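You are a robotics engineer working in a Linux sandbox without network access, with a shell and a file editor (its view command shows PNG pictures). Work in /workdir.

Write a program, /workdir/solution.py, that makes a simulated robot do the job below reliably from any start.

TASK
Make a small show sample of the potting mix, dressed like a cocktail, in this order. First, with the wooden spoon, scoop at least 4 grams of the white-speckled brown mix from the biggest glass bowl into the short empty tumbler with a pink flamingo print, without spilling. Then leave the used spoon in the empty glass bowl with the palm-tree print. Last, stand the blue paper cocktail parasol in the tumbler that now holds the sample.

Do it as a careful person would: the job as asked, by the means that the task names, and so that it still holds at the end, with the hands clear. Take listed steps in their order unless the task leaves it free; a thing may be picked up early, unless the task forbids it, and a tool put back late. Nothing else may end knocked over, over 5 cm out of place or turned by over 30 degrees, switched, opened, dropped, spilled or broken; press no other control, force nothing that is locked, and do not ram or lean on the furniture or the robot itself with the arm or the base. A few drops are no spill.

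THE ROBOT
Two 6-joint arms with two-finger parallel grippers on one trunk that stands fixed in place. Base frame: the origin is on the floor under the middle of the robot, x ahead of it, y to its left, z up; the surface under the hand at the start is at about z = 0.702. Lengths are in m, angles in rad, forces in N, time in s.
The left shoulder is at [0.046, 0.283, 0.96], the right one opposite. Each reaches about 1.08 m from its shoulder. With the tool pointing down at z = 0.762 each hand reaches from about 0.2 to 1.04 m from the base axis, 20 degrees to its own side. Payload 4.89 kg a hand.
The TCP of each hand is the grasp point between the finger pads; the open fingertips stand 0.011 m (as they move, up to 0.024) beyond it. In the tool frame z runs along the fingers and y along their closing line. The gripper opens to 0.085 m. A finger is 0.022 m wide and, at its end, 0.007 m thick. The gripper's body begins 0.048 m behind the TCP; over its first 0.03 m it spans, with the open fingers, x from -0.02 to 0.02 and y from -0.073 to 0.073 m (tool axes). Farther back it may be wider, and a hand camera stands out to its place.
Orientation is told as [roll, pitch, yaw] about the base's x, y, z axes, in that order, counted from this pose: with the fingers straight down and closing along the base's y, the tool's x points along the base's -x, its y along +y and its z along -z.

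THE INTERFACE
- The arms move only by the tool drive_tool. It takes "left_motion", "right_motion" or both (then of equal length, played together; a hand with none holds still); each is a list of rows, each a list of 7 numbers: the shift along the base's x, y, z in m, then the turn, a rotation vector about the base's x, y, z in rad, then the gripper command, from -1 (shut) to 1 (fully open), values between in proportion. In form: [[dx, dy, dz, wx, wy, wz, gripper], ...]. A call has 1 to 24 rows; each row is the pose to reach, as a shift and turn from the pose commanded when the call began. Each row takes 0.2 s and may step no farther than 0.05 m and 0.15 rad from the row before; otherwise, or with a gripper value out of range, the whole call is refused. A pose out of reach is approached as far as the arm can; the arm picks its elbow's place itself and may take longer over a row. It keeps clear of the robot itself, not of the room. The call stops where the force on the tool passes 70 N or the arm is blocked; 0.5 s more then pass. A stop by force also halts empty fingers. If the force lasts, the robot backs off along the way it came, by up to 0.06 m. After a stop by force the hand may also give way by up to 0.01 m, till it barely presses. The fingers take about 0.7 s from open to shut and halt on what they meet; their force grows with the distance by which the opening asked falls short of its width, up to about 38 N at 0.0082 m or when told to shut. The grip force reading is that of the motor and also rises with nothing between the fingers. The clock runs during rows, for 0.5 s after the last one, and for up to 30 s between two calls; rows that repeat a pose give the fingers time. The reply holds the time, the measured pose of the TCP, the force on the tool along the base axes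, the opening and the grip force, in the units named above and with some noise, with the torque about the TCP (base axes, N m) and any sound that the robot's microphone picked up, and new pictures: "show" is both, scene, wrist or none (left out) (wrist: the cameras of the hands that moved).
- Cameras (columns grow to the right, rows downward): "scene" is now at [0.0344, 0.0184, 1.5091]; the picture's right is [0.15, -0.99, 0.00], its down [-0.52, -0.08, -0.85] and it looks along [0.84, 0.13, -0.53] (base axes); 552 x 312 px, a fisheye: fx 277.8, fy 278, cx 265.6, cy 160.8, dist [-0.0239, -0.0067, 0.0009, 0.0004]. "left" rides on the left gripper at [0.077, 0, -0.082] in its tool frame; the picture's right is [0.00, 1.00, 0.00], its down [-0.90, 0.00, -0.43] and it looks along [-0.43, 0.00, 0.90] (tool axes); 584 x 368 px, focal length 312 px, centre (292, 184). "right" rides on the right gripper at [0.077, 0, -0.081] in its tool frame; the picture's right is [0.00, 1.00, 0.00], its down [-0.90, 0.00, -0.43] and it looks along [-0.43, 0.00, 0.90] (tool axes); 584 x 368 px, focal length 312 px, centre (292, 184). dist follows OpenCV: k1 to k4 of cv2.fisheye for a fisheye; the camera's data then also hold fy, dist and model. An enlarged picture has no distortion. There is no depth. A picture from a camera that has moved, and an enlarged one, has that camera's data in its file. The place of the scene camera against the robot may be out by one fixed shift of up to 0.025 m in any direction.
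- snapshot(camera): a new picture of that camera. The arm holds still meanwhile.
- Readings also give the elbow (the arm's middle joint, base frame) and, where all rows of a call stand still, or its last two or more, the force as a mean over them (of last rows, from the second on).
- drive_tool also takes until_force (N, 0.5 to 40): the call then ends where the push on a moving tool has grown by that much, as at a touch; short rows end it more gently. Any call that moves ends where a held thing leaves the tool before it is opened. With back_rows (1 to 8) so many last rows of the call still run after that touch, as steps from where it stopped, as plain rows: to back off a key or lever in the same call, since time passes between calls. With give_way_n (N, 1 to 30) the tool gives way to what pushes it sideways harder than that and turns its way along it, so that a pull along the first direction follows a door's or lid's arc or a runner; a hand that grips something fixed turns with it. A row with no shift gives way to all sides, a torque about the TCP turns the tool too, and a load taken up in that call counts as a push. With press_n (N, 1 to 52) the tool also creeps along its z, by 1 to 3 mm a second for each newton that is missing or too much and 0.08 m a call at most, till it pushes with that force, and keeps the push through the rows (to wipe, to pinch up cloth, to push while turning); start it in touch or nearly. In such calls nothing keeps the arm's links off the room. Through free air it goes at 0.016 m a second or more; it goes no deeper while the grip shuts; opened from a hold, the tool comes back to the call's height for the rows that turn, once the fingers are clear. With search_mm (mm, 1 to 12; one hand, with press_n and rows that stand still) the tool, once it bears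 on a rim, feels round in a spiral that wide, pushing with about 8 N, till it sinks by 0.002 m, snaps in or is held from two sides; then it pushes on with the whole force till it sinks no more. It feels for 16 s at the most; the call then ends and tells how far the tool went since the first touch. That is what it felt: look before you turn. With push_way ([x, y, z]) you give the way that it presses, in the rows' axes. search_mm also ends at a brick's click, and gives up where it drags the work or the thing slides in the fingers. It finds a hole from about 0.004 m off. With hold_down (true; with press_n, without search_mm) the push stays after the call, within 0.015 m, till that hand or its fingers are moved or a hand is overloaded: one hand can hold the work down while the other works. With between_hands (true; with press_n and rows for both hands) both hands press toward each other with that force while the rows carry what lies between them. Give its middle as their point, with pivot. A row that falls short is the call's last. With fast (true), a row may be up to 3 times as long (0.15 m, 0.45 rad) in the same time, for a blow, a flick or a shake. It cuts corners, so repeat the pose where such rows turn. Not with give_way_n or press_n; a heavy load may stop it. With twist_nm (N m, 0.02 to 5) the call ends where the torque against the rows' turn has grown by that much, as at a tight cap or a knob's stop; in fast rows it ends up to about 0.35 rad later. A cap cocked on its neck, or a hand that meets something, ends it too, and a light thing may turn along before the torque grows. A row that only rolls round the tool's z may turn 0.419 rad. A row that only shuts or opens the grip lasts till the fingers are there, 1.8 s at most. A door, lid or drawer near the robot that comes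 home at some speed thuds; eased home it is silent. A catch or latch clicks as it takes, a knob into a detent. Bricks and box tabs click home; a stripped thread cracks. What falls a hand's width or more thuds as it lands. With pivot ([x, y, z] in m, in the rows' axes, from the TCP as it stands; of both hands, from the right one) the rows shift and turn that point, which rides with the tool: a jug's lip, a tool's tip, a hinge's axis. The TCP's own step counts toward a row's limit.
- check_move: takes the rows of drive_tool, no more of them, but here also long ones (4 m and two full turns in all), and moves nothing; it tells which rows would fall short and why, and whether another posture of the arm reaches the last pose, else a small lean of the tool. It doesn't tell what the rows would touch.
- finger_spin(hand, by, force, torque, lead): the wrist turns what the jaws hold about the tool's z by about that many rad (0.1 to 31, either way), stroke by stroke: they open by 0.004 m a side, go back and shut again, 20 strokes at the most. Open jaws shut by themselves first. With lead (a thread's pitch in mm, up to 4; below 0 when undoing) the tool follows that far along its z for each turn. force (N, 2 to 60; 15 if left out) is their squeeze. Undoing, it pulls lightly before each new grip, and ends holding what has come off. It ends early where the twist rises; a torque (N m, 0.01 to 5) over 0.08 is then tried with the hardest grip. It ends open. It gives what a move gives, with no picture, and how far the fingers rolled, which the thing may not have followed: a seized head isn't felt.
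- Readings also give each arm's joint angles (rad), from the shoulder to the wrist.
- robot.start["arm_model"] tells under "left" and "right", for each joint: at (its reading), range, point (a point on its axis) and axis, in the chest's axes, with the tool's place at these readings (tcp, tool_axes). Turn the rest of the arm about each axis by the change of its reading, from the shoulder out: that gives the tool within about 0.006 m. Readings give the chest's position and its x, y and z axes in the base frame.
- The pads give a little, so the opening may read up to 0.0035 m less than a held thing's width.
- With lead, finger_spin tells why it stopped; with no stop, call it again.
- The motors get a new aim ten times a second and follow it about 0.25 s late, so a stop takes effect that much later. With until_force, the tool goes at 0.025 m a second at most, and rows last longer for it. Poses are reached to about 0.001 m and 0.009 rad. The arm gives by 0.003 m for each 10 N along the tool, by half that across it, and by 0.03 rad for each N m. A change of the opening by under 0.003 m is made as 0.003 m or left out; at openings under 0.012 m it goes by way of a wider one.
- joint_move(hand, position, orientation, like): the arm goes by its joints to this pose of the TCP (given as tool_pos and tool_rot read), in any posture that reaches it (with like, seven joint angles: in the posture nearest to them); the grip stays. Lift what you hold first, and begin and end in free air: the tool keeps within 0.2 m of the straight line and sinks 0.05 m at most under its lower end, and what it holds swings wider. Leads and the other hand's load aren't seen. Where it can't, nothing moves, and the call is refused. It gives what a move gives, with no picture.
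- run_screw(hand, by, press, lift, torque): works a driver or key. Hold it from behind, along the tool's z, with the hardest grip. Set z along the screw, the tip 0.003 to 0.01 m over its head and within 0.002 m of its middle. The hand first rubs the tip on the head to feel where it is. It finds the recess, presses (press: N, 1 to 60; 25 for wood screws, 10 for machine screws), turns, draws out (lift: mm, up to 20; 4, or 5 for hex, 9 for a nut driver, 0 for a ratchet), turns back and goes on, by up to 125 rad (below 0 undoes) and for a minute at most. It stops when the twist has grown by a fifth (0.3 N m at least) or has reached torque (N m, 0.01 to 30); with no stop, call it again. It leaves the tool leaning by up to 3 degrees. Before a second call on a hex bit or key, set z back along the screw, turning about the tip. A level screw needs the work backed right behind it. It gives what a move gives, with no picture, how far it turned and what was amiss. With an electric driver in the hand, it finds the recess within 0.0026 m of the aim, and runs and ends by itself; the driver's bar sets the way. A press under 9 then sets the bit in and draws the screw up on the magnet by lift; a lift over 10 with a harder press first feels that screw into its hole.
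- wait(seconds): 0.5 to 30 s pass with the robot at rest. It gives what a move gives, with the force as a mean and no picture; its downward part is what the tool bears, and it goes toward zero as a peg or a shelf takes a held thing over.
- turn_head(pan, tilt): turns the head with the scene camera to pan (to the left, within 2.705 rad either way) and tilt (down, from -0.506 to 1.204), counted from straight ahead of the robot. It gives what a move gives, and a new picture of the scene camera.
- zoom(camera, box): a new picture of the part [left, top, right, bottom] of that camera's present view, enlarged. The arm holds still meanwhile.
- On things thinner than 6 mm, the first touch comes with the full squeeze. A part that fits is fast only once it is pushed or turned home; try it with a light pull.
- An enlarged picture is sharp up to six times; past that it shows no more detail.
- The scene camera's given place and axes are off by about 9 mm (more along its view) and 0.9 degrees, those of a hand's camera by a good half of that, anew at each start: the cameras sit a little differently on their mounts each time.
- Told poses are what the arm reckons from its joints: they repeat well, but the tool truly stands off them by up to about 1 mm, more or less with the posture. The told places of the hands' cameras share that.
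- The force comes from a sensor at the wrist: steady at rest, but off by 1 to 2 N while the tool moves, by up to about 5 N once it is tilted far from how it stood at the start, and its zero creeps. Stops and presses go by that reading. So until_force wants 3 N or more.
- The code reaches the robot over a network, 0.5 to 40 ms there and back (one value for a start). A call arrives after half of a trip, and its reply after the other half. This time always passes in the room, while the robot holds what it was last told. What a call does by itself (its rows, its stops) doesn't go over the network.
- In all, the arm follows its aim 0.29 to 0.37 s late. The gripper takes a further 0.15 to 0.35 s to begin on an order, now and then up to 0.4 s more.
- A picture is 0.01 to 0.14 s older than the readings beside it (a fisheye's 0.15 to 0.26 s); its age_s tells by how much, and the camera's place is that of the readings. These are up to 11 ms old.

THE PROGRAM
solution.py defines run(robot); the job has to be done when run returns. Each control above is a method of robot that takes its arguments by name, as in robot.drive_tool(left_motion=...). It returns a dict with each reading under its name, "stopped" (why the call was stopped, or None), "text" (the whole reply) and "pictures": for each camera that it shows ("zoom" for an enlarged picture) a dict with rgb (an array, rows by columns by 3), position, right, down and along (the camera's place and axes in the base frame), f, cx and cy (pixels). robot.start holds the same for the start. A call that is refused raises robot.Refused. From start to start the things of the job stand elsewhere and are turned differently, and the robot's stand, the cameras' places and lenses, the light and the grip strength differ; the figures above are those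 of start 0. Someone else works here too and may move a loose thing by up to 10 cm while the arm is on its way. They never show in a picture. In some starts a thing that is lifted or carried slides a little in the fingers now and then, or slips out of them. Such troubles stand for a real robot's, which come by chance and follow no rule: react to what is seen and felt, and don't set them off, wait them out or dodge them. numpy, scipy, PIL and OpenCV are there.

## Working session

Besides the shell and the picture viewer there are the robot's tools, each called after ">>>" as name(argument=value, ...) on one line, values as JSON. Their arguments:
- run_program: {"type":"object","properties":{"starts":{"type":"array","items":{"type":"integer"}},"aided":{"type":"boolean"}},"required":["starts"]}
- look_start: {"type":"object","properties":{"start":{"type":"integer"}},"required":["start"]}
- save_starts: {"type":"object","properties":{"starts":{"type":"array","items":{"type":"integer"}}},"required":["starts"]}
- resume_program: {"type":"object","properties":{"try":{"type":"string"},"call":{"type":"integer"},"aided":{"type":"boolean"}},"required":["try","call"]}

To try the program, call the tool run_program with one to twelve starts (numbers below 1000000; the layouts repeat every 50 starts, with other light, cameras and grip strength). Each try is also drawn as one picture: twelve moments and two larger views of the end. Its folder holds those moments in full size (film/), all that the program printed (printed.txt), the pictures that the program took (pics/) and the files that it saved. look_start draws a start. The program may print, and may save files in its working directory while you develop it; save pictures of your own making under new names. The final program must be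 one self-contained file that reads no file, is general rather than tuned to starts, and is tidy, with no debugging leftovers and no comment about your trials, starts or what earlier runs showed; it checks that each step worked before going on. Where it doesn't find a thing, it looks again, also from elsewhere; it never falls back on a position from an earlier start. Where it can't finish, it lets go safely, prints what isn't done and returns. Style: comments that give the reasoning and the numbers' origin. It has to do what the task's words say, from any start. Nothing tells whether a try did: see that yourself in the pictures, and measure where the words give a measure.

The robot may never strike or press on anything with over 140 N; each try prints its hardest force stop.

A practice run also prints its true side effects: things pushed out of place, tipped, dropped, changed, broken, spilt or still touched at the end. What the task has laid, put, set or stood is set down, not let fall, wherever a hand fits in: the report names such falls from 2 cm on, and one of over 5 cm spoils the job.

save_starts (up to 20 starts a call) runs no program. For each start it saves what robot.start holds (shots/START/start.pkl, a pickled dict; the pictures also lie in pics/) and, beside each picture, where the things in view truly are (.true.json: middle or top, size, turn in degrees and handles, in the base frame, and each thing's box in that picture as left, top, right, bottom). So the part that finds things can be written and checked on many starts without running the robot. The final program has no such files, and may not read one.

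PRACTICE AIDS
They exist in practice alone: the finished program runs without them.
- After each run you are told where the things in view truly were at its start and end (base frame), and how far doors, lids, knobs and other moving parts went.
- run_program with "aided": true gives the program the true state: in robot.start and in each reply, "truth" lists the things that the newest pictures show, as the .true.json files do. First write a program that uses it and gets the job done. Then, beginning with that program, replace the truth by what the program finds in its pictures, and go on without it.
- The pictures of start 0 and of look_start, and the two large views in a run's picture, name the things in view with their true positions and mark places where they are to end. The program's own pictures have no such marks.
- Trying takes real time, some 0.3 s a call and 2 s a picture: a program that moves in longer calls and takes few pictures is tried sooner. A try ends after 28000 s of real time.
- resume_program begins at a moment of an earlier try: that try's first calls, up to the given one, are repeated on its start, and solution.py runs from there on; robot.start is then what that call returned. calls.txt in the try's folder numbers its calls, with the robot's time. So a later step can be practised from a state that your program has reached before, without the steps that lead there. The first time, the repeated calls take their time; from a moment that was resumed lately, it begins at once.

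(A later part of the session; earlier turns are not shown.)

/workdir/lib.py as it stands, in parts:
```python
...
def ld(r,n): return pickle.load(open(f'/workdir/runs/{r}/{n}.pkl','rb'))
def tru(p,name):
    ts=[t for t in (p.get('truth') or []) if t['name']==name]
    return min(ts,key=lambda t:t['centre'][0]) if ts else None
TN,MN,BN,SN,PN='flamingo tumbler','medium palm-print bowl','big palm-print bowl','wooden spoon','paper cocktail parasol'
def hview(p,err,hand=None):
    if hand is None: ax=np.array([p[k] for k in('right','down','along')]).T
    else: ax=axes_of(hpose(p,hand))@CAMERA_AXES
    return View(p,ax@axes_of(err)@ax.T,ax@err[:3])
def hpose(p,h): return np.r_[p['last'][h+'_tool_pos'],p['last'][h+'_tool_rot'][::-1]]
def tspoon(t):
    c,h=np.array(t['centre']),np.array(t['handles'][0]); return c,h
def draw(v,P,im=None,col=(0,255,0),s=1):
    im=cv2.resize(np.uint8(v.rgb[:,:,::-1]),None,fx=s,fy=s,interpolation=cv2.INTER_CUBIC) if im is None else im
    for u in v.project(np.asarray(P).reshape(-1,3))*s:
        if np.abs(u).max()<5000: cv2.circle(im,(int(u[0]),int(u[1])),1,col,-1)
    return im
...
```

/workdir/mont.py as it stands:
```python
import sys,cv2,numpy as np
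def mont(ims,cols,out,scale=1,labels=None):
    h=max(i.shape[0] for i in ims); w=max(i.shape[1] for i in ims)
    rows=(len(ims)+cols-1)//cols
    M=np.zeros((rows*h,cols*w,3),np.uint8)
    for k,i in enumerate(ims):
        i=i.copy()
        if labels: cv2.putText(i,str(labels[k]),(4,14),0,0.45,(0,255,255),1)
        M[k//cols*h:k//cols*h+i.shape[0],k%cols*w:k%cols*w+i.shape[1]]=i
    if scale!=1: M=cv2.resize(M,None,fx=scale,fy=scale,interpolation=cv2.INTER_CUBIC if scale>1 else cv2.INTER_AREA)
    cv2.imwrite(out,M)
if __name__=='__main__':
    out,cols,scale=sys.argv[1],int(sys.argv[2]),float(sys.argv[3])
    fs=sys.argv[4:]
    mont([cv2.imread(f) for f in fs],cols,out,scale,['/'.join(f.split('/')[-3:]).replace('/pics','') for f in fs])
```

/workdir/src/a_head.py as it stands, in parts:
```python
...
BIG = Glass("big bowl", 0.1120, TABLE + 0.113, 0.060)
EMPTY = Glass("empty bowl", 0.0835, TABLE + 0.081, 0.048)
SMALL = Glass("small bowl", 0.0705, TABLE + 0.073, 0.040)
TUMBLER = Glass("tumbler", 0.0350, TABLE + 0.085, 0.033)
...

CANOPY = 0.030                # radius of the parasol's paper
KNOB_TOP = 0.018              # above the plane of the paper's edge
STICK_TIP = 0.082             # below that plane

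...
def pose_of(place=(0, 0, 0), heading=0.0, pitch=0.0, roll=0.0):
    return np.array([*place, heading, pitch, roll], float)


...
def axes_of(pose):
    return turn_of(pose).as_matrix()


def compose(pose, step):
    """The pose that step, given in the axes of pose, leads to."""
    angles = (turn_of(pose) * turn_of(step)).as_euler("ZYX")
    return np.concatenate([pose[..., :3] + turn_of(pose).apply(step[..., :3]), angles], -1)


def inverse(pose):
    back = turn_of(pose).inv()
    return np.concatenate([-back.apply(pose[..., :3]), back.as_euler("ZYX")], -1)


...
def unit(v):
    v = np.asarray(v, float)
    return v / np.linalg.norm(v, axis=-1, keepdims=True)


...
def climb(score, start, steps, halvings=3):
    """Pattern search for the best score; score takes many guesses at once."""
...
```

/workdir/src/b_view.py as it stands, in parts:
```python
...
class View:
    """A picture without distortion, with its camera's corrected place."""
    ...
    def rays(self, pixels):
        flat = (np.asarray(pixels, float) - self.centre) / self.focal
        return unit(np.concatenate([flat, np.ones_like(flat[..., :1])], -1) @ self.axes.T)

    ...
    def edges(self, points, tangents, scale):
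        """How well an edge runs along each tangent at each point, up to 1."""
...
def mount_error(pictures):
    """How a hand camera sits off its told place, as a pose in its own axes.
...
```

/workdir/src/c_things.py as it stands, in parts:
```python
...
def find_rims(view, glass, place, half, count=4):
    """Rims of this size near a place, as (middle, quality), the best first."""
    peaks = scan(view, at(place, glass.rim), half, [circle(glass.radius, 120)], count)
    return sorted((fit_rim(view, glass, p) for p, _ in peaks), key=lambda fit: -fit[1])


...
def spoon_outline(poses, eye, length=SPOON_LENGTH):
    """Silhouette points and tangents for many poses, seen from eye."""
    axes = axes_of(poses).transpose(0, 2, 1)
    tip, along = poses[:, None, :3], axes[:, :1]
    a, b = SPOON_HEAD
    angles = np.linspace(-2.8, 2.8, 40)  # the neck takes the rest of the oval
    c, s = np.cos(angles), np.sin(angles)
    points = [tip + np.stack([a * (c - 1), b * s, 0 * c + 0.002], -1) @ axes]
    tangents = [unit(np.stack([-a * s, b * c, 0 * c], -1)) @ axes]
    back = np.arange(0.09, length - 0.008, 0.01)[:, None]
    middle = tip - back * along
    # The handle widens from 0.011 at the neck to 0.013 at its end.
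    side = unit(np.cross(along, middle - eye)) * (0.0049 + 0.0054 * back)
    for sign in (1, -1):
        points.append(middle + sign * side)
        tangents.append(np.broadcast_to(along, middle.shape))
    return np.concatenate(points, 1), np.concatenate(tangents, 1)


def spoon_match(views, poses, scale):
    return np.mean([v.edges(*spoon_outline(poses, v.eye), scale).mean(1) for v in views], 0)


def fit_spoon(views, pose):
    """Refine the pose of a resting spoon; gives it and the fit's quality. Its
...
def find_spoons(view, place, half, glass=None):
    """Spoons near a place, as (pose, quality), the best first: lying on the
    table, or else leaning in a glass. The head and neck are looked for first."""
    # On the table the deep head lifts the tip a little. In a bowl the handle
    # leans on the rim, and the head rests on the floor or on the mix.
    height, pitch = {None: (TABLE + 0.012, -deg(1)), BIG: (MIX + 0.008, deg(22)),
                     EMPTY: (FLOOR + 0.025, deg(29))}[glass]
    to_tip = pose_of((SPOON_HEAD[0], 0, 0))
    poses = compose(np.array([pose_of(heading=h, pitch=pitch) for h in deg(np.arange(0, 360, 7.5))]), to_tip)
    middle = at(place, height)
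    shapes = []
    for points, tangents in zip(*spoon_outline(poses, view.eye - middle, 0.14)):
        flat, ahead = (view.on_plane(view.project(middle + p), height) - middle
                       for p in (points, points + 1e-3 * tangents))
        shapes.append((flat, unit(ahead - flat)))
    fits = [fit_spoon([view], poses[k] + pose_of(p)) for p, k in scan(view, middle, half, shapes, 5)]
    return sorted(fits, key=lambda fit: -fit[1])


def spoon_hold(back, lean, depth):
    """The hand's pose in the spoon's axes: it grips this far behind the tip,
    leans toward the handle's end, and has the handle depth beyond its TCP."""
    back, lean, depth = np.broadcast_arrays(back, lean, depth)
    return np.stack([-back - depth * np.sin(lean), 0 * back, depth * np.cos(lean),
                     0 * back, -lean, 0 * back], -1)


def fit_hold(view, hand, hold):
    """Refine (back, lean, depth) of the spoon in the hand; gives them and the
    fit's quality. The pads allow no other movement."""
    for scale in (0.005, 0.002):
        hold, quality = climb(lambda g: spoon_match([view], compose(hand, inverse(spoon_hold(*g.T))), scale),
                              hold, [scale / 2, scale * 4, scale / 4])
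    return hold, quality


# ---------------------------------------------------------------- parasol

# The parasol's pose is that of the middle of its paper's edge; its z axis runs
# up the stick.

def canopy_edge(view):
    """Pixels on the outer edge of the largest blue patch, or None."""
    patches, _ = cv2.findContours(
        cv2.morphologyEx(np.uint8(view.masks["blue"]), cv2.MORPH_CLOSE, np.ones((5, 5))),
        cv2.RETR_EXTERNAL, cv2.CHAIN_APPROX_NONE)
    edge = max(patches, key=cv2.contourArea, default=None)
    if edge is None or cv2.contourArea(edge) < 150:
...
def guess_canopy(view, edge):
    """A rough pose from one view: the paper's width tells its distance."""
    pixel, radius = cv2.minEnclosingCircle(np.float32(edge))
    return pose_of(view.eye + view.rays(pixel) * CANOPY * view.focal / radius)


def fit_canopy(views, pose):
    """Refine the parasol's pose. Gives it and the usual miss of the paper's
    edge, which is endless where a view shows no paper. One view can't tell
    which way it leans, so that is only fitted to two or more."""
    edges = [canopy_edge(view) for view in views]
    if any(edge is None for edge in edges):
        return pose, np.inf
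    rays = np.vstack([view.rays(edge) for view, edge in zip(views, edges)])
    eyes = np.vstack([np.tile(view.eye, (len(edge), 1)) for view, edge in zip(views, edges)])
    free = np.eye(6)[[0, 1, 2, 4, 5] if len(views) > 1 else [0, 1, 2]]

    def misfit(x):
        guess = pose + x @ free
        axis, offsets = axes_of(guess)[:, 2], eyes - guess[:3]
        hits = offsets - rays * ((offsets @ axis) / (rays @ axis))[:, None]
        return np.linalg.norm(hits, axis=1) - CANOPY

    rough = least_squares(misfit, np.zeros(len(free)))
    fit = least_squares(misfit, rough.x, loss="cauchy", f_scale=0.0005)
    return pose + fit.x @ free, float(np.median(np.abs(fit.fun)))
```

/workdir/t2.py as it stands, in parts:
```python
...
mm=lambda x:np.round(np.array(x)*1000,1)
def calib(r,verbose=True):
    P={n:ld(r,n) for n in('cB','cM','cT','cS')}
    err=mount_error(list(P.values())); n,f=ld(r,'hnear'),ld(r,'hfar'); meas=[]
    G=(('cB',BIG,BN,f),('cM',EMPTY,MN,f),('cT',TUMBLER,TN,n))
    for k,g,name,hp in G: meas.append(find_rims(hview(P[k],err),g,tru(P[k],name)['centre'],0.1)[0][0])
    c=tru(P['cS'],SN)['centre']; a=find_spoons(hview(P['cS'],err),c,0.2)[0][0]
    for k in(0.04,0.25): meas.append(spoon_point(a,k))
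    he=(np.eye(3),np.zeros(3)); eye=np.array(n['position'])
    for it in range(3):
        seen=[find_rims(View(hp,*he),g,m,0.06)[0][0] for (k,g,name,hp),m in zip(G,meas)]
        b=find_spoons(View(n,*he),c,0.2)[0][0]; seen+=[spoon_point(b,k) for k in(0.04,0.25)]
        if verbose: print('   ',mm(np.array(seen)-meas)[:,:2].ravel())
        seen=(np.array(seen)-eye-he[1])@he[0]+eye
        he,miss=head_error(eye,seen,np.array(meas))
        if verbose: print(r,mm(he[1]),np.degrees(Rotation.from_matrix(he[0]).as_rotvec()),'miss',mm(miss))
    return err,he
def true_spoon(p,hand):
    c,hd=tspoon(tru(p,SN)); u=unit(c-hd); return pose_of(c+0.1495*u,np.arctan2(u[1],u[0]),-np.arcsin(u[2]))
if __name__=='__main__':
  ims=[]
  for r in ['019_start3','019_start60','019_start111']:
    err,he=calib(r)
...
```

View /workdir/view/a.png

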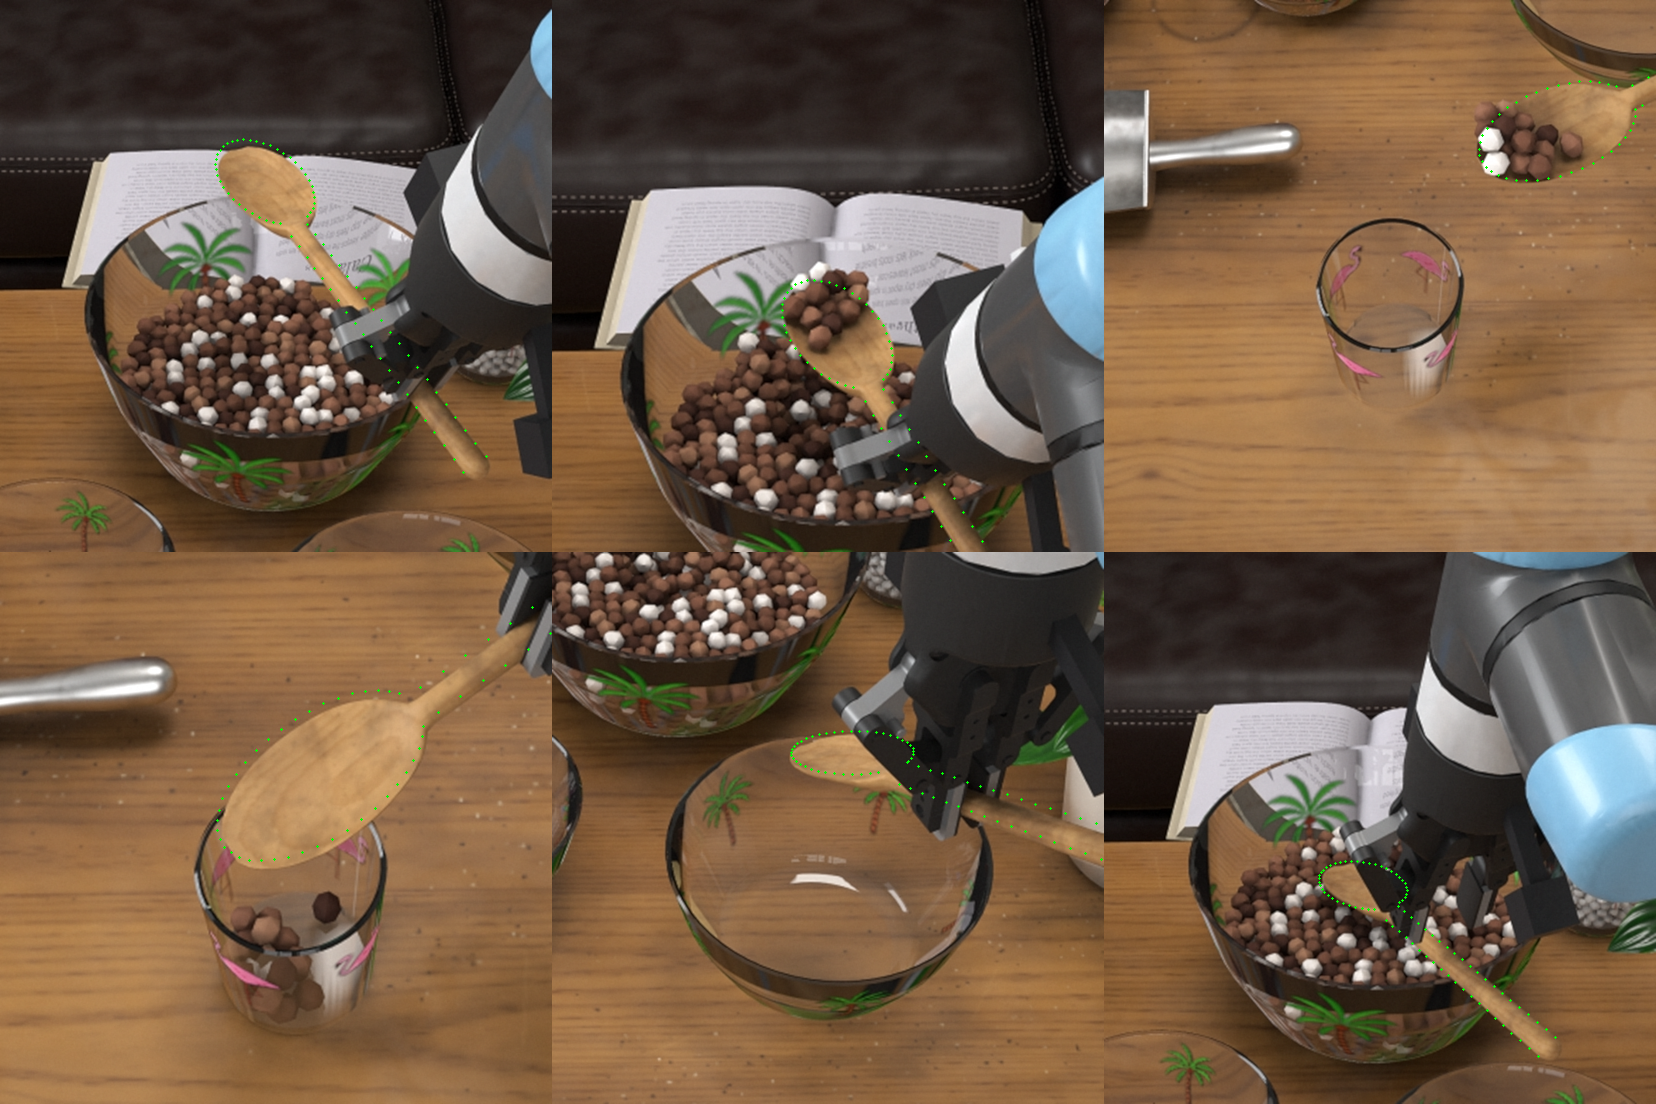

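```bash
cd /workdir && cat > t3.py <<'E'
from t2 import *
def truth_hold(p):
    hand=hpose(p,'right'); c,hd=tspoon(tru(p,SN)); A=axes_of(hand); c=(c-hand[:3])@A; hd=(hd-hand[:3])@A
    u=unit(c-hd); lean=-np.arcsin(u[2])+np.arctan(2/60); u=np.array([np.cos(lean),0,-np.sin(lean)])
    s=-hd[0]/u[0]; return np.array([0.2095-s,lean,-(hd[2]+s*u[2])])
def handle_pts(g,eye,hand,w=(0.0049,0.0054)):
    poses=compose(hand,inverse(spoon_hold(*g[:,:3].T))); ax=axes_of(poses).transpose(0,2,1); along=ax[:,:1]
    back=g[:,None,:1]+np.linspace(0.02,0.085,20)[:,None]
    mid=poses[:,None,:3]-back*along+g[:,None,3:4]*ax[:,1:2]
    side=unit(np.cross(along,mid-eye))*(w[0]+w[1]*back)
    return np.concatenate([mid+side,mid-side],1),np.broadcast_to(along,(len(g),40,3))
if __name__=='__main__':
  ims=[]
  for r in ['019_start3','019_start60','019_start111']:
    err,he=calib(r,False)
    for k in('lifted','oB','oT1','oT3','oM'):
        p=ld(r,k); v=hview(p,err); hand=hpose(p,'right'); t=truth_hold(p)
        h=np.r_[(0.222,deg(28),0.0235) if k in('lifted','oB') else (0.145,deg(36),0.008),0]
        for sc in(0.002,0.0008):
            h,q=climb(lambda g:v.edges(*handle_pts(g,v.eye,hand),sc).mean(1),h,[0,sc*10,sc,sc/2])
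        print(r,k,'true',mm(t[0]),np.degrees(t[1]).round(1),mm(t[2]),'fit',np.degrees(h[1]).round(1),mm(h[2:]),'q %.2f'%q)
        if k!='lifted' and k!='oT3': ims.append(draw(v,handle_pts(np.r_[t,0][None],v.eye,hand)[0],draw(v,handle_pts(h[None],v.eye,hand)[0]),(0,0,255)))
  cv2.imwrite('view/a.png',np.vstack([np.hstack(ims[i:i+3]) for i in(0,3,6)]))
E
python3 t3.py
```

```text
019_start3 lifted true 221.9 29.9 23.3 fit 33.8 [30.8 -1. ] q 0.43
019_start3 oB true 222.0 30.0 23.2 fit 34.0 [52.   0.4] q 0.22
019_start3 oT1 true 144.3 36.1 10.3 fit 38.4 [13.2 -0.7] q 0.29
019_start3 oT3 true 144.4 35.7 9.4 fit 35.3 [ 9.8 -1. ] q 0.28
019_start3 oM true 144.5 35.7 9.8 fit 35.0 [ 9.7 -0.8] q 0.39
019_start60 lifted true 222.4 30.9 22.6 fit 42.4 [38.8 -0.1] q 0.36
019_start60 oB true 222.1 30.9 24.0 fit 28.2 [31.5 -0.4] q 0.22
019_start60 oT1 true 140.3 35.9 12.1 fit 43.0 [33.3  3.4] q 0.20
019_start60 oT3 true 140.6 35.8 11.6 fit 33.9 [11.6  0.5] q 0.24
019_start60 oM true 135.8 34.9 12.2 fit 34.9 [15.4 -0.7] q 0.39
019_start111 lifted true 222.9 29.8 22.4 fit 37.7 [35.   0.1] q 0.41
019_start111 oB true 222.3 29.9 23.4 fit 35.7 [34.  -0.1] q 0.30
019_start111 oT1 true 143.6 36.0 9.5 fit 37.0 [11.8 -0.5] q 0.35
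019_start111 oT3 true 143.9 35.6 9.6 fit 35.2 [ 9.7 -0.3] q 0.32
019_start111 oM true 144.1 35.8 9.2 fit 37.6 [13.9  0.1] q 0.39
```

View /workdir/view/a.png

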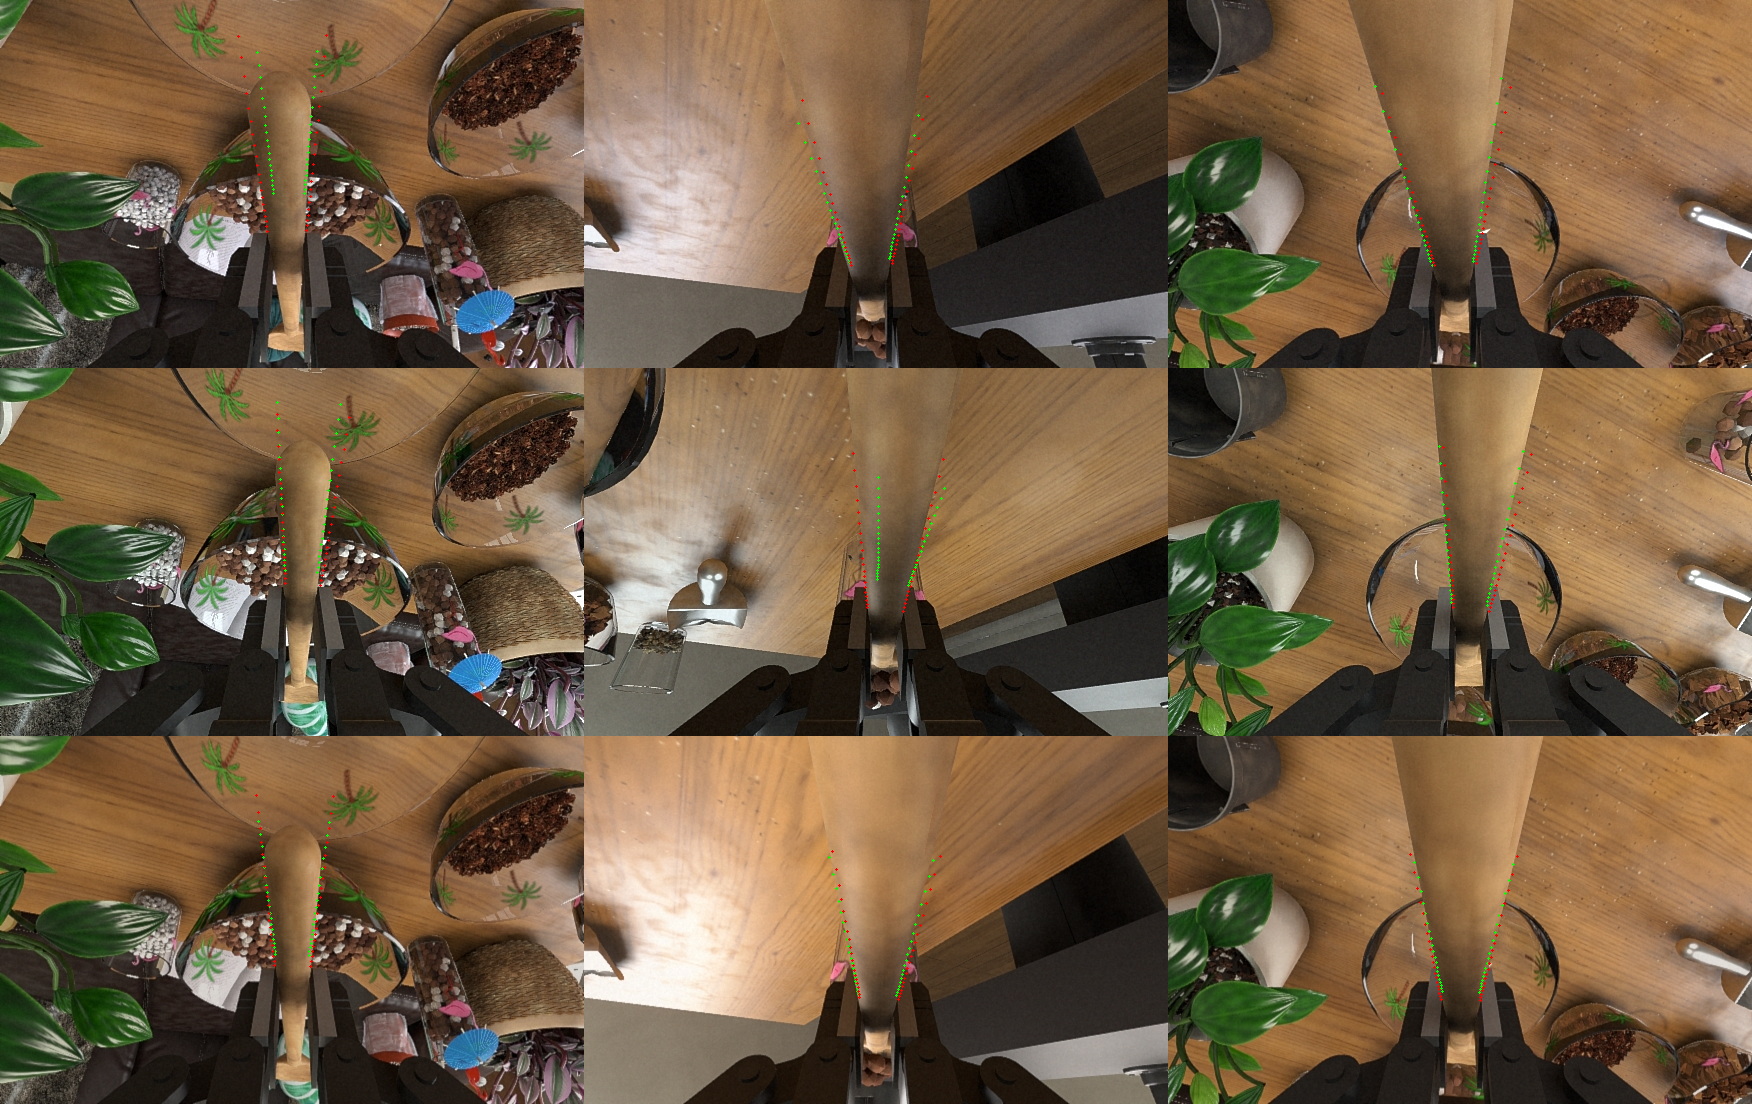

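```bash
cd /workdir && python3 - <<'E'
s=open('/workdir/src/c_things.py').read()
a=s.index('def fit_hold('); b=s.index('# ---------------------------------------------------------------- parasol')
s=s[:a]+'''def fit_hold(view, hand, hold):
    """Refine (back, lean, depth) of the spoon in the hand; gives them and the
    fit's quality. It may have slid or pivoted between the pads. Its depth
    can't be told from the camera's own error, so a shift across it is let be."""
    pose = compose(hand, inverse(spoon_hold(*hold)))
    across = pose_of(unit(np.cross(axes_of(pose)[:, 0], hand[:3] - view.eye)))

    def score(g, scale):
        poses = compose(hand, inverse(spoon_hold(g[:, 0], g[:, 1], hold[2])))
        return spoon_match([view], poses + g[:, 2:] * across, scale)

    tries = np.array(list(itertools.product(hold[0] + np.arange(-0.021, 0.007, 0.003),
                                            hold[1] + deg(np.arange(-9, 25, 1.5)),
                                            np.arange(-0.004, 0.005, 0.002))))
    best = tries[np.argmax(score(tries, 0.003))]
    best, quality = climb(lambda g: score(g, 0.002), best, [0.001, 0.01, 0.001])
    return np.array([best[0], best[1], hold[2]]), quality


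'''+s[b:]
s=s.replace('''    pixel, radius = cv2.minEnclosingCircle(np.float32(edge))
    return pose_of(view.eye + view.rays(pixel) * CANOPY * view.focal / radius)''','''    pixel, widths, _ = cv2.fitEllipse(np.float32(edge))
    return pose_of(view.eye + view.rays(pixel) * 2 * CANOPY * view.focal / max(widths))''')
s=s.replace('''        return np.linalg.norm(hits, axis=1) - CANOPY
''','''        # Misses are taken as the cameras see them, in units of the paper's size.
        misses = np.linalg.norm(np.cross(unit(CANOPY * unit(hits) - offsets), rays), axis=1)
        return misses * np.sign(np.linalg.norm(hits, axis=1) - CANOPY) * ranges
''')
s=s.replace('''    free = np.eye(6)''','''    ranges = np.linalg.norm(eyes - pose[:3], axis=1)
    free = np.eye(6)''')
s=s.replace("        # Misses are taken as the cameras see them, in units of the paper's size.\n","        # Each miss is taken across its ray, as the camera sees it.\n")
s=s.replace("0 * c + 0.002]","0 * c + 0.005]")
s=s.replace("""    # On the table the deep head lifts the tip a little. In a bowl the handle
    # leans on the rim, and the head rests on the floor or on the mix.
    height, pitch = {None: (TABLE + 0.012, -deg(1)), BIG: (MIX + 0.008, deg(22)),
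                     EMPTY: (FLOOR + 0.025, deg(29))}[glass]""","""    # The height of the head's middle, and the pitch. In a bowl the handle leans
    # on the rim, and the head rests on the floor or on the mix.
    height, pitch = {None: (TABLE + HANDLE, 0), BIG: (MIX + 0.008, deg(22)),
                     EMPTY: (FLOOR + 0.022, deg(29))}[glass]""")
open('/workdir/src/c_things.py','w').write(s)
s=open('/workdir/t2.py').read()
s=s.replace("(0.04,0.25)","(0.04,)")
open('/workdir/t2.py','w').write(s)
E
cat > t.py <<'E'
from t3 import *
for r in ['019_start3','019_start60','019_start111']:
    err,he=calib(r); f=ld(r,'hfar')
    for k,g,name in(('hfar',BIG,BN),('hM2',EMPTY,MN),('hT0',TUMBLER,TN)):
        p=ld(r,k); c=np.array(tru(p,name)['centre']); F=find_rims(View(p,*he),g,c,0.12); print(k,mm(F[0][0]-c)[:2],'%.2f %.2f'%(F[0][1],F[1][1]),end='; ')
    print()
    for k in('hB','hload1','hT0','hT1','hT3','hM'):
        p=ld(r,k); h0=np.array([p['H']['L'],p['H']['A'],p['H']['PAD']]); hand=hpose(p,'right'); t0=time.time(); h,q=fit_hold(View(p,*he),hand,h0); t=truth_hold(p)
        print('  ',k,mm(h[0]),np.degrees(h[1]).round(1),'q %.2f'%q,'true',mm(t[0]),np.degrees(t[1]).round(1),mm(t[2]),'%.2fs'%(time.time()-t0))
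    el=mount_error([ld(r,k) for k in('cnt','v3')])
    vh=View(f,*he); g=guess_canopy(vh,canopy_edge(vh)); c=np.array(tru(ld(r,'k0z'),PN)['centre']); ax=unit([-0.465,-0.04,0.884]); print('  canopy guess',mm(g[:3]-c-0.032*ax))
    for ks in(('hfar','k0z'),('k0z','k1z'),('hfar','v3','k0z','k1z')):
        vs=[vh if k[0]=='h' else hview(ld(r,k),el,'left') for k in ks]; pz,miss=fit_canopy(vs,guess_canopy(vs[1],canopy_edge(vs[1]))); print('  ',ks,mm((pz[:3]-c)@axes_of(pz)),axes_of(pz)[:,2],mm(miss))
    for k in('k0z','k1z','k2z'):
        p1,miss=fit_canopy([hview(ld(r,k),el,'left')],pz); print('  ',k,mm((p1[:3]-c)@axes_of(pz)),mm(miss),end='')
    print()
E
python3 t.py
```

```text
    [-36.  -20.  -26.9 -21.4 -21.9 -24.8 -26.4 -26.5]
019_start3 [10.2 14.1  5.1] [ 1.038 -0.785 -0.251] miss 0.4
    [-3.5 -0.9 -0.3  0.2  0.4  0.2 -0.   0.5]
019_start3 [ 6.3 15.3  3.4] [ 0.847 -1.057 -0.1  ] miss 0.7
    [-0.6 -0.3  0.9  0.2 -0.2 -0.2 -0.4  0.1]
019_start3 [ 6.8 15.   4. ] [ 0.871 -1.013 -0.096] miss 0.6
hfar [0.3 1.5] 0.52 0.21; hM2 [1.2 0.5] 0.57 0.16; hT0 [0.9 0.6] 0.71 0.15; 
   hB 227.6 30.4 q 0.37 true 222.0 30.0 23.2 0.10s
   hload1 145.1 34.4 q 0.22 true 143.9 36.0 10.2 0.11s
   hT0 151.9 32.0 q 0.15 true 144.4 35.3 9.5 0.11s
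   hT1 148.4 33.9 q 0.19 true 144.3 36.1 10.3 0.10s
   hT3 145.8 36.4 q 0.16 true 144.4 35.7 9.4 0.10s
   hM 148.8 35.2 q 0.26 true 144.5 35.7 9.8 0.09s
  canopy guess [-44.2  -4.3  34.3]
   ('hfar', 'k0z') [-4.  -1.  41.4] [-0.442 -0.035  0.896] 0.2
   ('k0z', 'k1z') [ 2.8 -0.  34.2] [-0.565 -0.066  0.823] 0.4
   ('hfar', 'v3', 'k0z', 'k1z') [ 2.9  0.3 34.2] [-0.565 -0.075  0.822] 0.5
   k0z [ 2.9 -0.  35.3] 0.3   k1z [ 2.5  0.6 33.8] 0.4   k2z [ 2.3  0.8 34. ] 0.3
    [-34.   -0.3 -23.4   2.9 -21.1  -1.8 -23.4  -2.3]
019_start60 [ 7.2 -7.5 11.4] [ 0.728 -0.461 -0.022] miss 1.7
    [-0.5  1.8  1.2  1.4 -0.4  0.  -0.2  0.4]
019_start60 [ 6.6 -3.5  9.7] [ 0.566 -0.556 -0.314] miss 0.5
    [-0.5 -0.3  0.8  0.5 -0.4  0.   0.4 -0.4]
019_start60 [ 6.9 -3.8 11.8] [ 0.591 -0.461 -0.306] miss 0.5
hfar [-1.4 -0.6] 0.50 0.21; hM2 [ 0.2 -1.2] 0.60 0.14; hT0 [-0.2 -0.9] 0.70 0.22; 
   hB 224.6 31.0 q 0.39 true 222.0 30.0 24.2 0.10s
   hload1 141.6 35.5 q 0.21 true 140.8 35.1 11.7 0.11s
   hT0 143.9 35.5 q 0.20 true 140.0 36.1 12.0 0.11s
   hT1 144.5 34.5 q 0.24 true 140.3 35.9 12.1 0.12s
   hT3 143.9 36.4 q 0.23 true 140.6 35.8 11.6 0.11s
   hM 135.7 34.0 q 0.24 true 135.8 34.9 12.2 0.11s
  canopy guess [-65.5 -14.6  49.8]
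   ('hfar', 'k0z') [-1.9  0.5 39.3] [-0.466 -0.051  0.883] 0.2
   ('k0z', 'k1z') [ 2.4 -0.  34.9] [-0.558 -0.044  0.829] 0.5
   ('hfar', 'v3', 'k0z', 'k1z') [ 2.6 -0.3 34.2] [-0.559 -0.04   0.828] 0.6
   k0z [ 2.7 -0.  35.8] 0.3   k1z [ 2.2 -0.5 33.4] 0.4   k2z [ 2.2 -0.5 33.2] 0.4
    [-10.2  12.4  -3.7  12.6   0.4   8.   -4.2  10.7]
019_start111 [-8.1 -4.4  3. ] [-0.208 -0.489 -0.373] miss 0.9
    [-1.4 -0.5  0.6  0.3  0.6 -0.5 -1.   0.6]
019_start111 [-9.5 -3.5  3.3] [-0.276 -0.55  -0.367] miss 0.7
    [-0.5 -0.3  1.1  0.2  0.2 -0.3 -1.   0.6]
019_start111 [-9.6 -3.8  2.8] [-0.256 -0.579 -0.373] miss 0.6
hfar [-1.2  1.2] 0.53 0.22; hM2 [0.5 0. ] 0.58 0.14; hT0 [-0.2  0. ] 0.71 0.13; 
   hB 227.0 31.1 q 0.37 true 222.3 29.9 23.4 0.08s
   hload1 144.6 33.6 q 0.26 true 144.1 36.0 9.3 0.08s
   hT0 146.2 35.3 q 0.18 true 144.2 35.2 9.3 0.08s
   hT1 150.6 30.6 q 0.23 true 143.7 35.1 9.4 0.08s
   hT3 145.8 35.9 q 0.19 true 143.9 35.6 9.6 0.08s
   hM 142.5 34.8 q 0.26 true 144.1 35.8 9.2 0.08s
  canopy guess [-62.4 -11.6  46.4]
   ('hfar', 'k0z') [-4.7  1.1 40.2] [-0.448 -0.053  0.893] 0.1
   ('k0z', 'k1z') [-0.5  0.6 35.2] [-0.521 -0.047  0.852] 0.3
   ('hfar', 'v3', 'k0z', 'k1z') [-0.4  0.8 35.5] [-0.524 -0.053  0.85 ] 0.4
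   k0z [-0.5  0.8 36.9] 0.2   k1z [-0.2  0.7 33.2] 0.3   k2z [-0.4  0.7 33.2] 0.3
```

```bash
cd /workdir && cat > t.py <<'E'
from t3 import *
import lib
D={}
for r in ['019_start3','019_start60','019_start111']:
    err,he=calib(r,False); el=mount_error([ld(r,k) for k in('cnt','v3')]); D[r]=(he,el)
for R in(0.031,0.0315,0.032):
  lib.CANOPY=R
  for r,(he,el) in D.items():
    c=np.array(tru(ld(r,'k0z'),PN)['centre']); vs=[hview(ld(r,k),el,'left') for k in('v3','k0z','k1z')]
    pz,miss=fit_canopy(vs,guess_canopy(vs[1],canopy_edge(vs[1]))); print(R,mm((pz[:3]-c)@axes_of(pz)),axes_of(pz)[:,2],mm(miss),end='')
    for k in('k0z','k1z','k2z'):
        p1,miss=fit_canopy([hview(ld(r,k),el,'left')],pz); print('  ',k,mm((p1[:3]-c)@axes_of(pz)),mm(miss),end='')
    print()
print(tru(ld('019_start60','k0z'),PN),tru(ld('019_start60','hk5'),PN),tru(ld('019_start60','hk9'),PN),tru(ld('019_start3','hk9'),PN),tru(ld('019_start111','hk9'),PN),sep='\n')
E
python3 t.py
```

```text
0.031 [ 1.9 -0.4 29.8] [-0.497 -0.063  0.865] 0.3   k0z [ 1.8 -0.7 31.1] 0.1   k1z [ 1.4 -0.  30.1] 0.2   k2z [ 1.5  0.2 30. ] 0.2
0.031 [ 1.6 -0.3 30. ] [-0.492 -0.043  0.869] 0.3   k0z [ 1.7 -0.1 31. ] 0.1   k1z [ 1.2 -0.5 29.9] 0.3   k2z [ 1.3 -0.6 29.3] 0.2
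0.031 [-0.7  0.5 30.4] [-0.467 -0.055  0.882] 0.2   k0z [-1.1  0.6 32.1] 0.1   k1z [-0.6  0.5 30. ] 0.1   k2z [-0.7  0.5 29.9] 0.1
0.0315 [ 1.9 -0.7 28.1] [-0.474 -0.056  0.878] 0.3   k0z [ 1.9 -1.  28.7] 0.1   k1z [ 1.5 -0.3 28.6] 0.2   k2z [ 1.6 -0.1 28.7] 0.1
0.0315 [ 1.8 -0.3 28. ] [-0.47  -0.047  0.882] 0.3   k0z [ 1.9 -0.1 28.4] 0.1   k1z [ 1.3 -0.4 28.4] 0.2   k2z [ 1.4 -0.5 28.2] 0.1
0.0315 [-0.3  0.4 28.6] [-0.451 -0.055  0.891] 0.1   k0z [-0.5  0.4 29.2] 0.1   k1z [-0.1  0.4 28.4] 0.1   k2z [-0.2  0.3 28.6] 0.1
0.032 [ 2.1 -0.9 26.8] [-0.455 -0.053  0.889] 0.2   k0z [ 2.3 -1.3 26.3] 0.1   k1z [ 1.8 -0.4 27.2] 0.1   k2z [ 2.  -0.3 27.2] 0.2
0.032 [ 2.2 -0.3 26.1] [-0.455 -0.053  0.889] 0.2   k0z [ 2.5 -0.1 25.5] 0.1   k1z [ 1.8 -0.4 26.7] 0.1   k2z [ 1.9 -0.4 26.8] 0.1
0.032 [ 0.2  0.3 26.8] [-0.436 -0.058  0.898] 0.2   k0z [ 0.1  0.3 26.5] 0.1   k1z [ 0.4  0.4 26.8] 0.1   k2z [ 0.3  0.3 27.2] 0.2
{'name': 'paper cocktail parasol', 'centre': [0.871, 0.169, 0.83], 'size': [0.067, 0.067, 0.1], 'yaw': -85.0, 'tilt': 28, 'foot_top_z': [0.77, 0.891]}
{'name': 'paper cocktail parasol', 'centre': [0.403, 0.019, 0.871], 'size': [0.067, 0.067, 0.1], 'yaw': -85.0, 'tilt': 2, 'foot_top_z': [0.82, 0.922]}
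{'name': 'paper cocktail parasol', 'centre': [0.401, 0.014, 0.761], 'size': [0.067, 0.067, 0.1], 'yaw': -84.0, 'tilt': 8, 'foot_top_z': [0.706, 0.815]}
{'name': 'paper cocktail parasol', 'centre': [0.283, -0.039, 0.761], 'size': [0.067, 0.067, 0.1], 'yaw': -85.0, 'tilt': 7, 'foot_top_z': [0.706, 0.815]}
{'name': 'paper cocktail parasol', 'centre': [0.271, 0.023, 0.756], 'size': [0.067, 0.067, 0.1], 'yaw': -84.0, 'tilt': 26, 'foot_top_z': [0.692, 0.82]}
```

```bash
cd /workdir && sed -i 's/^CANOPY = 0.030  /CANOPY = 0.0316 /; s/^KNOB_TOP = 0.018  /KNOB_TOP = 0.0218 /; s/^STICK_TIP = 0.082  /STICK_TIP = 0.0782 /' src/a_head.py && sed -i 's/(0.04,)/()/g' t2.py && cat > t.py <<'E'
from t3 import *
for r in ['019_start3','019_start60','019_start111']:
    err,he=calib(r,False); print(r,mm(he[1]))
    for k,g,name in(('hfar',BIG,BN),('hM2',EMPTY,MN),('hT0',TUMBLER,TN)):
        p=ld(r,k); c=np.array(tru(p,name)['centre']); F=find_rims(View(p,*he),g,c,0.12); print(k,mm(F[0][0]-c)[:2],'%.2f %.2f'%(F[0][1],F[1][1]),end='; ')
    c=np.array(tru(ld(r,'cB'),'small palm-print bowl')['centre']); F=find_rims(View(ld(r,'hfar'),*he),SMALL,c,0.05); print('small',mm(F[0][0]-c)[:2],F[0][1])
    for ks,g in((('hs2',),None),(('hs2','s2'),None),(('hs2','cS'),None),(('cS',),None),(('hM2',),EMPTY)):
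        vs=[View(ld(r,k),*he) if k[0]=='h' else hview(ld(r,k),err) for k in ks]; c,hd=tspoon(tru(ld(r,ks[0]),SN))
        F=find_spoons(vs[0],c,0.2,g); sp,q=fit_spoon(vs,F[0][0])
        print('  ',ks,'q %.2f %.2f -> %.2f'%(F[0][1],F[1][1],q),np.degrees(sp[3:5]).round(1),'centre',mm((c-sp[:3])@axes_of(sp)+[0.1495,0,-0.002]),'handle',mm((hd-sp[:3])@axes_of(sp)+[0.2095,0,0]))
    vs=[View(ld(r,'hL'),*he),hview(ld(r,'oL'),err)]; p=ld(r,'hL'); c,hd=tspoon(tru(p,SN)); sp,q=fit_spoon(vs,true_spoon(p,0)+[0.004,0.003,-0.008,0.02,0.03,0])
    print('   L q %.2f'%q,np.degrees(sp[3:5]).round(1),'centre',mm((c-sp[:3])@axes_of(sp)+[0.1495,0,-0.002]),'handle',mm((hd-sp[:3])@axes_of(sp)+[0.2095,0,0]))
E
python3 t.py
```

```text
019_start3 [ 7.2 15.1  6.4]
hfar [0.2 1.7] 0.52 0.21; hM2 [1.1 0.3] 0.56 0.16; hT0 [0.8 0.8] 0.71 0.15; small [0.2 1.3] 0.516314790766189
   ('hs2',) q 0.47 0.32 -> 0.47 [91.  0.] centre [-1.7 -3.7  0. ] handle [-0.7 -5.6  0. ]
   ('hs2', 's2') q 0.47 0.32 -> 0.46 [93.1  0.3] centre [-1.5  0.4 -0.8] handle [-0.6  0.6 -1.1]
   ('hs2', 'cS') q 0.47 0.32 -> 0.51 [93.8 -4.9] centre [-0.8  2.8 12.7] handle [ 0.1  3.7 17.7]
   ('cS',) q 0.52 0.25 -> 0.52 [93.4  0. ] centre [-0.7  1.4  0. ] handle [0.3 1.9 0. ]
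   ('hM2',) q 0.35 0.24 -> 0.35 [29.6 29. ] centre [3.3 5.5 3.4] handle [3.1 9.6 7.5]
   L q 0.33 [18.2 19.5] centre [ 1.1  0.  -0.5] handle [1.4 0.8 0.5]
019_start60 [ 6.5 -2.1  9.4]
hfar [-1.5 -0.5] 0.50 0.20; hM2 [ 0.3 -1.1] 0.60 0.14; hT0 [-0.2 -1.1] 0.70 0.22; small [-1.1 -2.6] 0.5018609083613189
   ('hs2',) q 0.60 0.36 -> 0.60 [88.2  0. ] centre [1.6 1.  0. ] handle [1.6 2.1 0. ]
   ('hs2', 's2') q 0.60 0.36 -> 0.46 [87.9  0.5] centre [ 1.7 -0.2 -1.7] handle [ 1.7  0.6 -2.2]
   ('hs2', 'cS') q 0.60 0.36 -> 0.58 [87.9  0.5] centre [ 1.1 -0.6 -2.4] handle [ 1.1  0.2 -2.8]
   ('cS',) q 0.58 0.21 -> 0.58 [87.9  0. ] centre [ 0.2 -0.5  0. ] handle [0.1 0.3 0. ]
   ('hM2',) q 0.37 0.26 -> 0.37 [24.7 29. ] centre [-3.   1.  -0.1] handle [-2.6  0.2 -0.3]
   L q 0.31 [20.3 19.7] centre [0.6 1.3 0.6] handle [0.9 0.9 1.4]
019_start111 [-9.2 -7.1  6.7]
hfar [-1.2  1.5] 0.53 0.21; hM2 [-0.2  0.2] 0.58 0.14; hT0 [-0.5  0.3] 0.75 0.13; small [-0.6  0.9] 0.5370230130684348
   ('hs2',) q 0.52 0.36 -> 0.52 [84.7  0. ] centre [-1.1 -7.2  0. ] handle [-1.2 -9.7  0. ]
   ('hs2', 's2') q 0.52 0.36 -> 0.37 [84.6  0.1] centre [-1.5 -6.4  0.9] handle [-1.5 -9.   0.8]
   ('hs2', 'cS') q 0.52 0.36 -> 0.54 [88.5 -5.6] centre [-0.6  1.8 13.7] handle [-0.6  3.2 19.5]
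   ('cS',) q 0.56 0.21 -> 0.56 [87.9  0. ] centre [-0.9  0.3  0. ] handle [-1.   1.1  0. ]
   ('hM2',) q 0.37 0.23 -> 0.37 [27.5 29. ] centre [1.4 2.5 2.4] handle [2.  4.7 4.6]
   L q 0.28 [20.9 20.4] centre [-5.2 -0.6 -0.6] handle [-4.4 -0.8  0.7]
```

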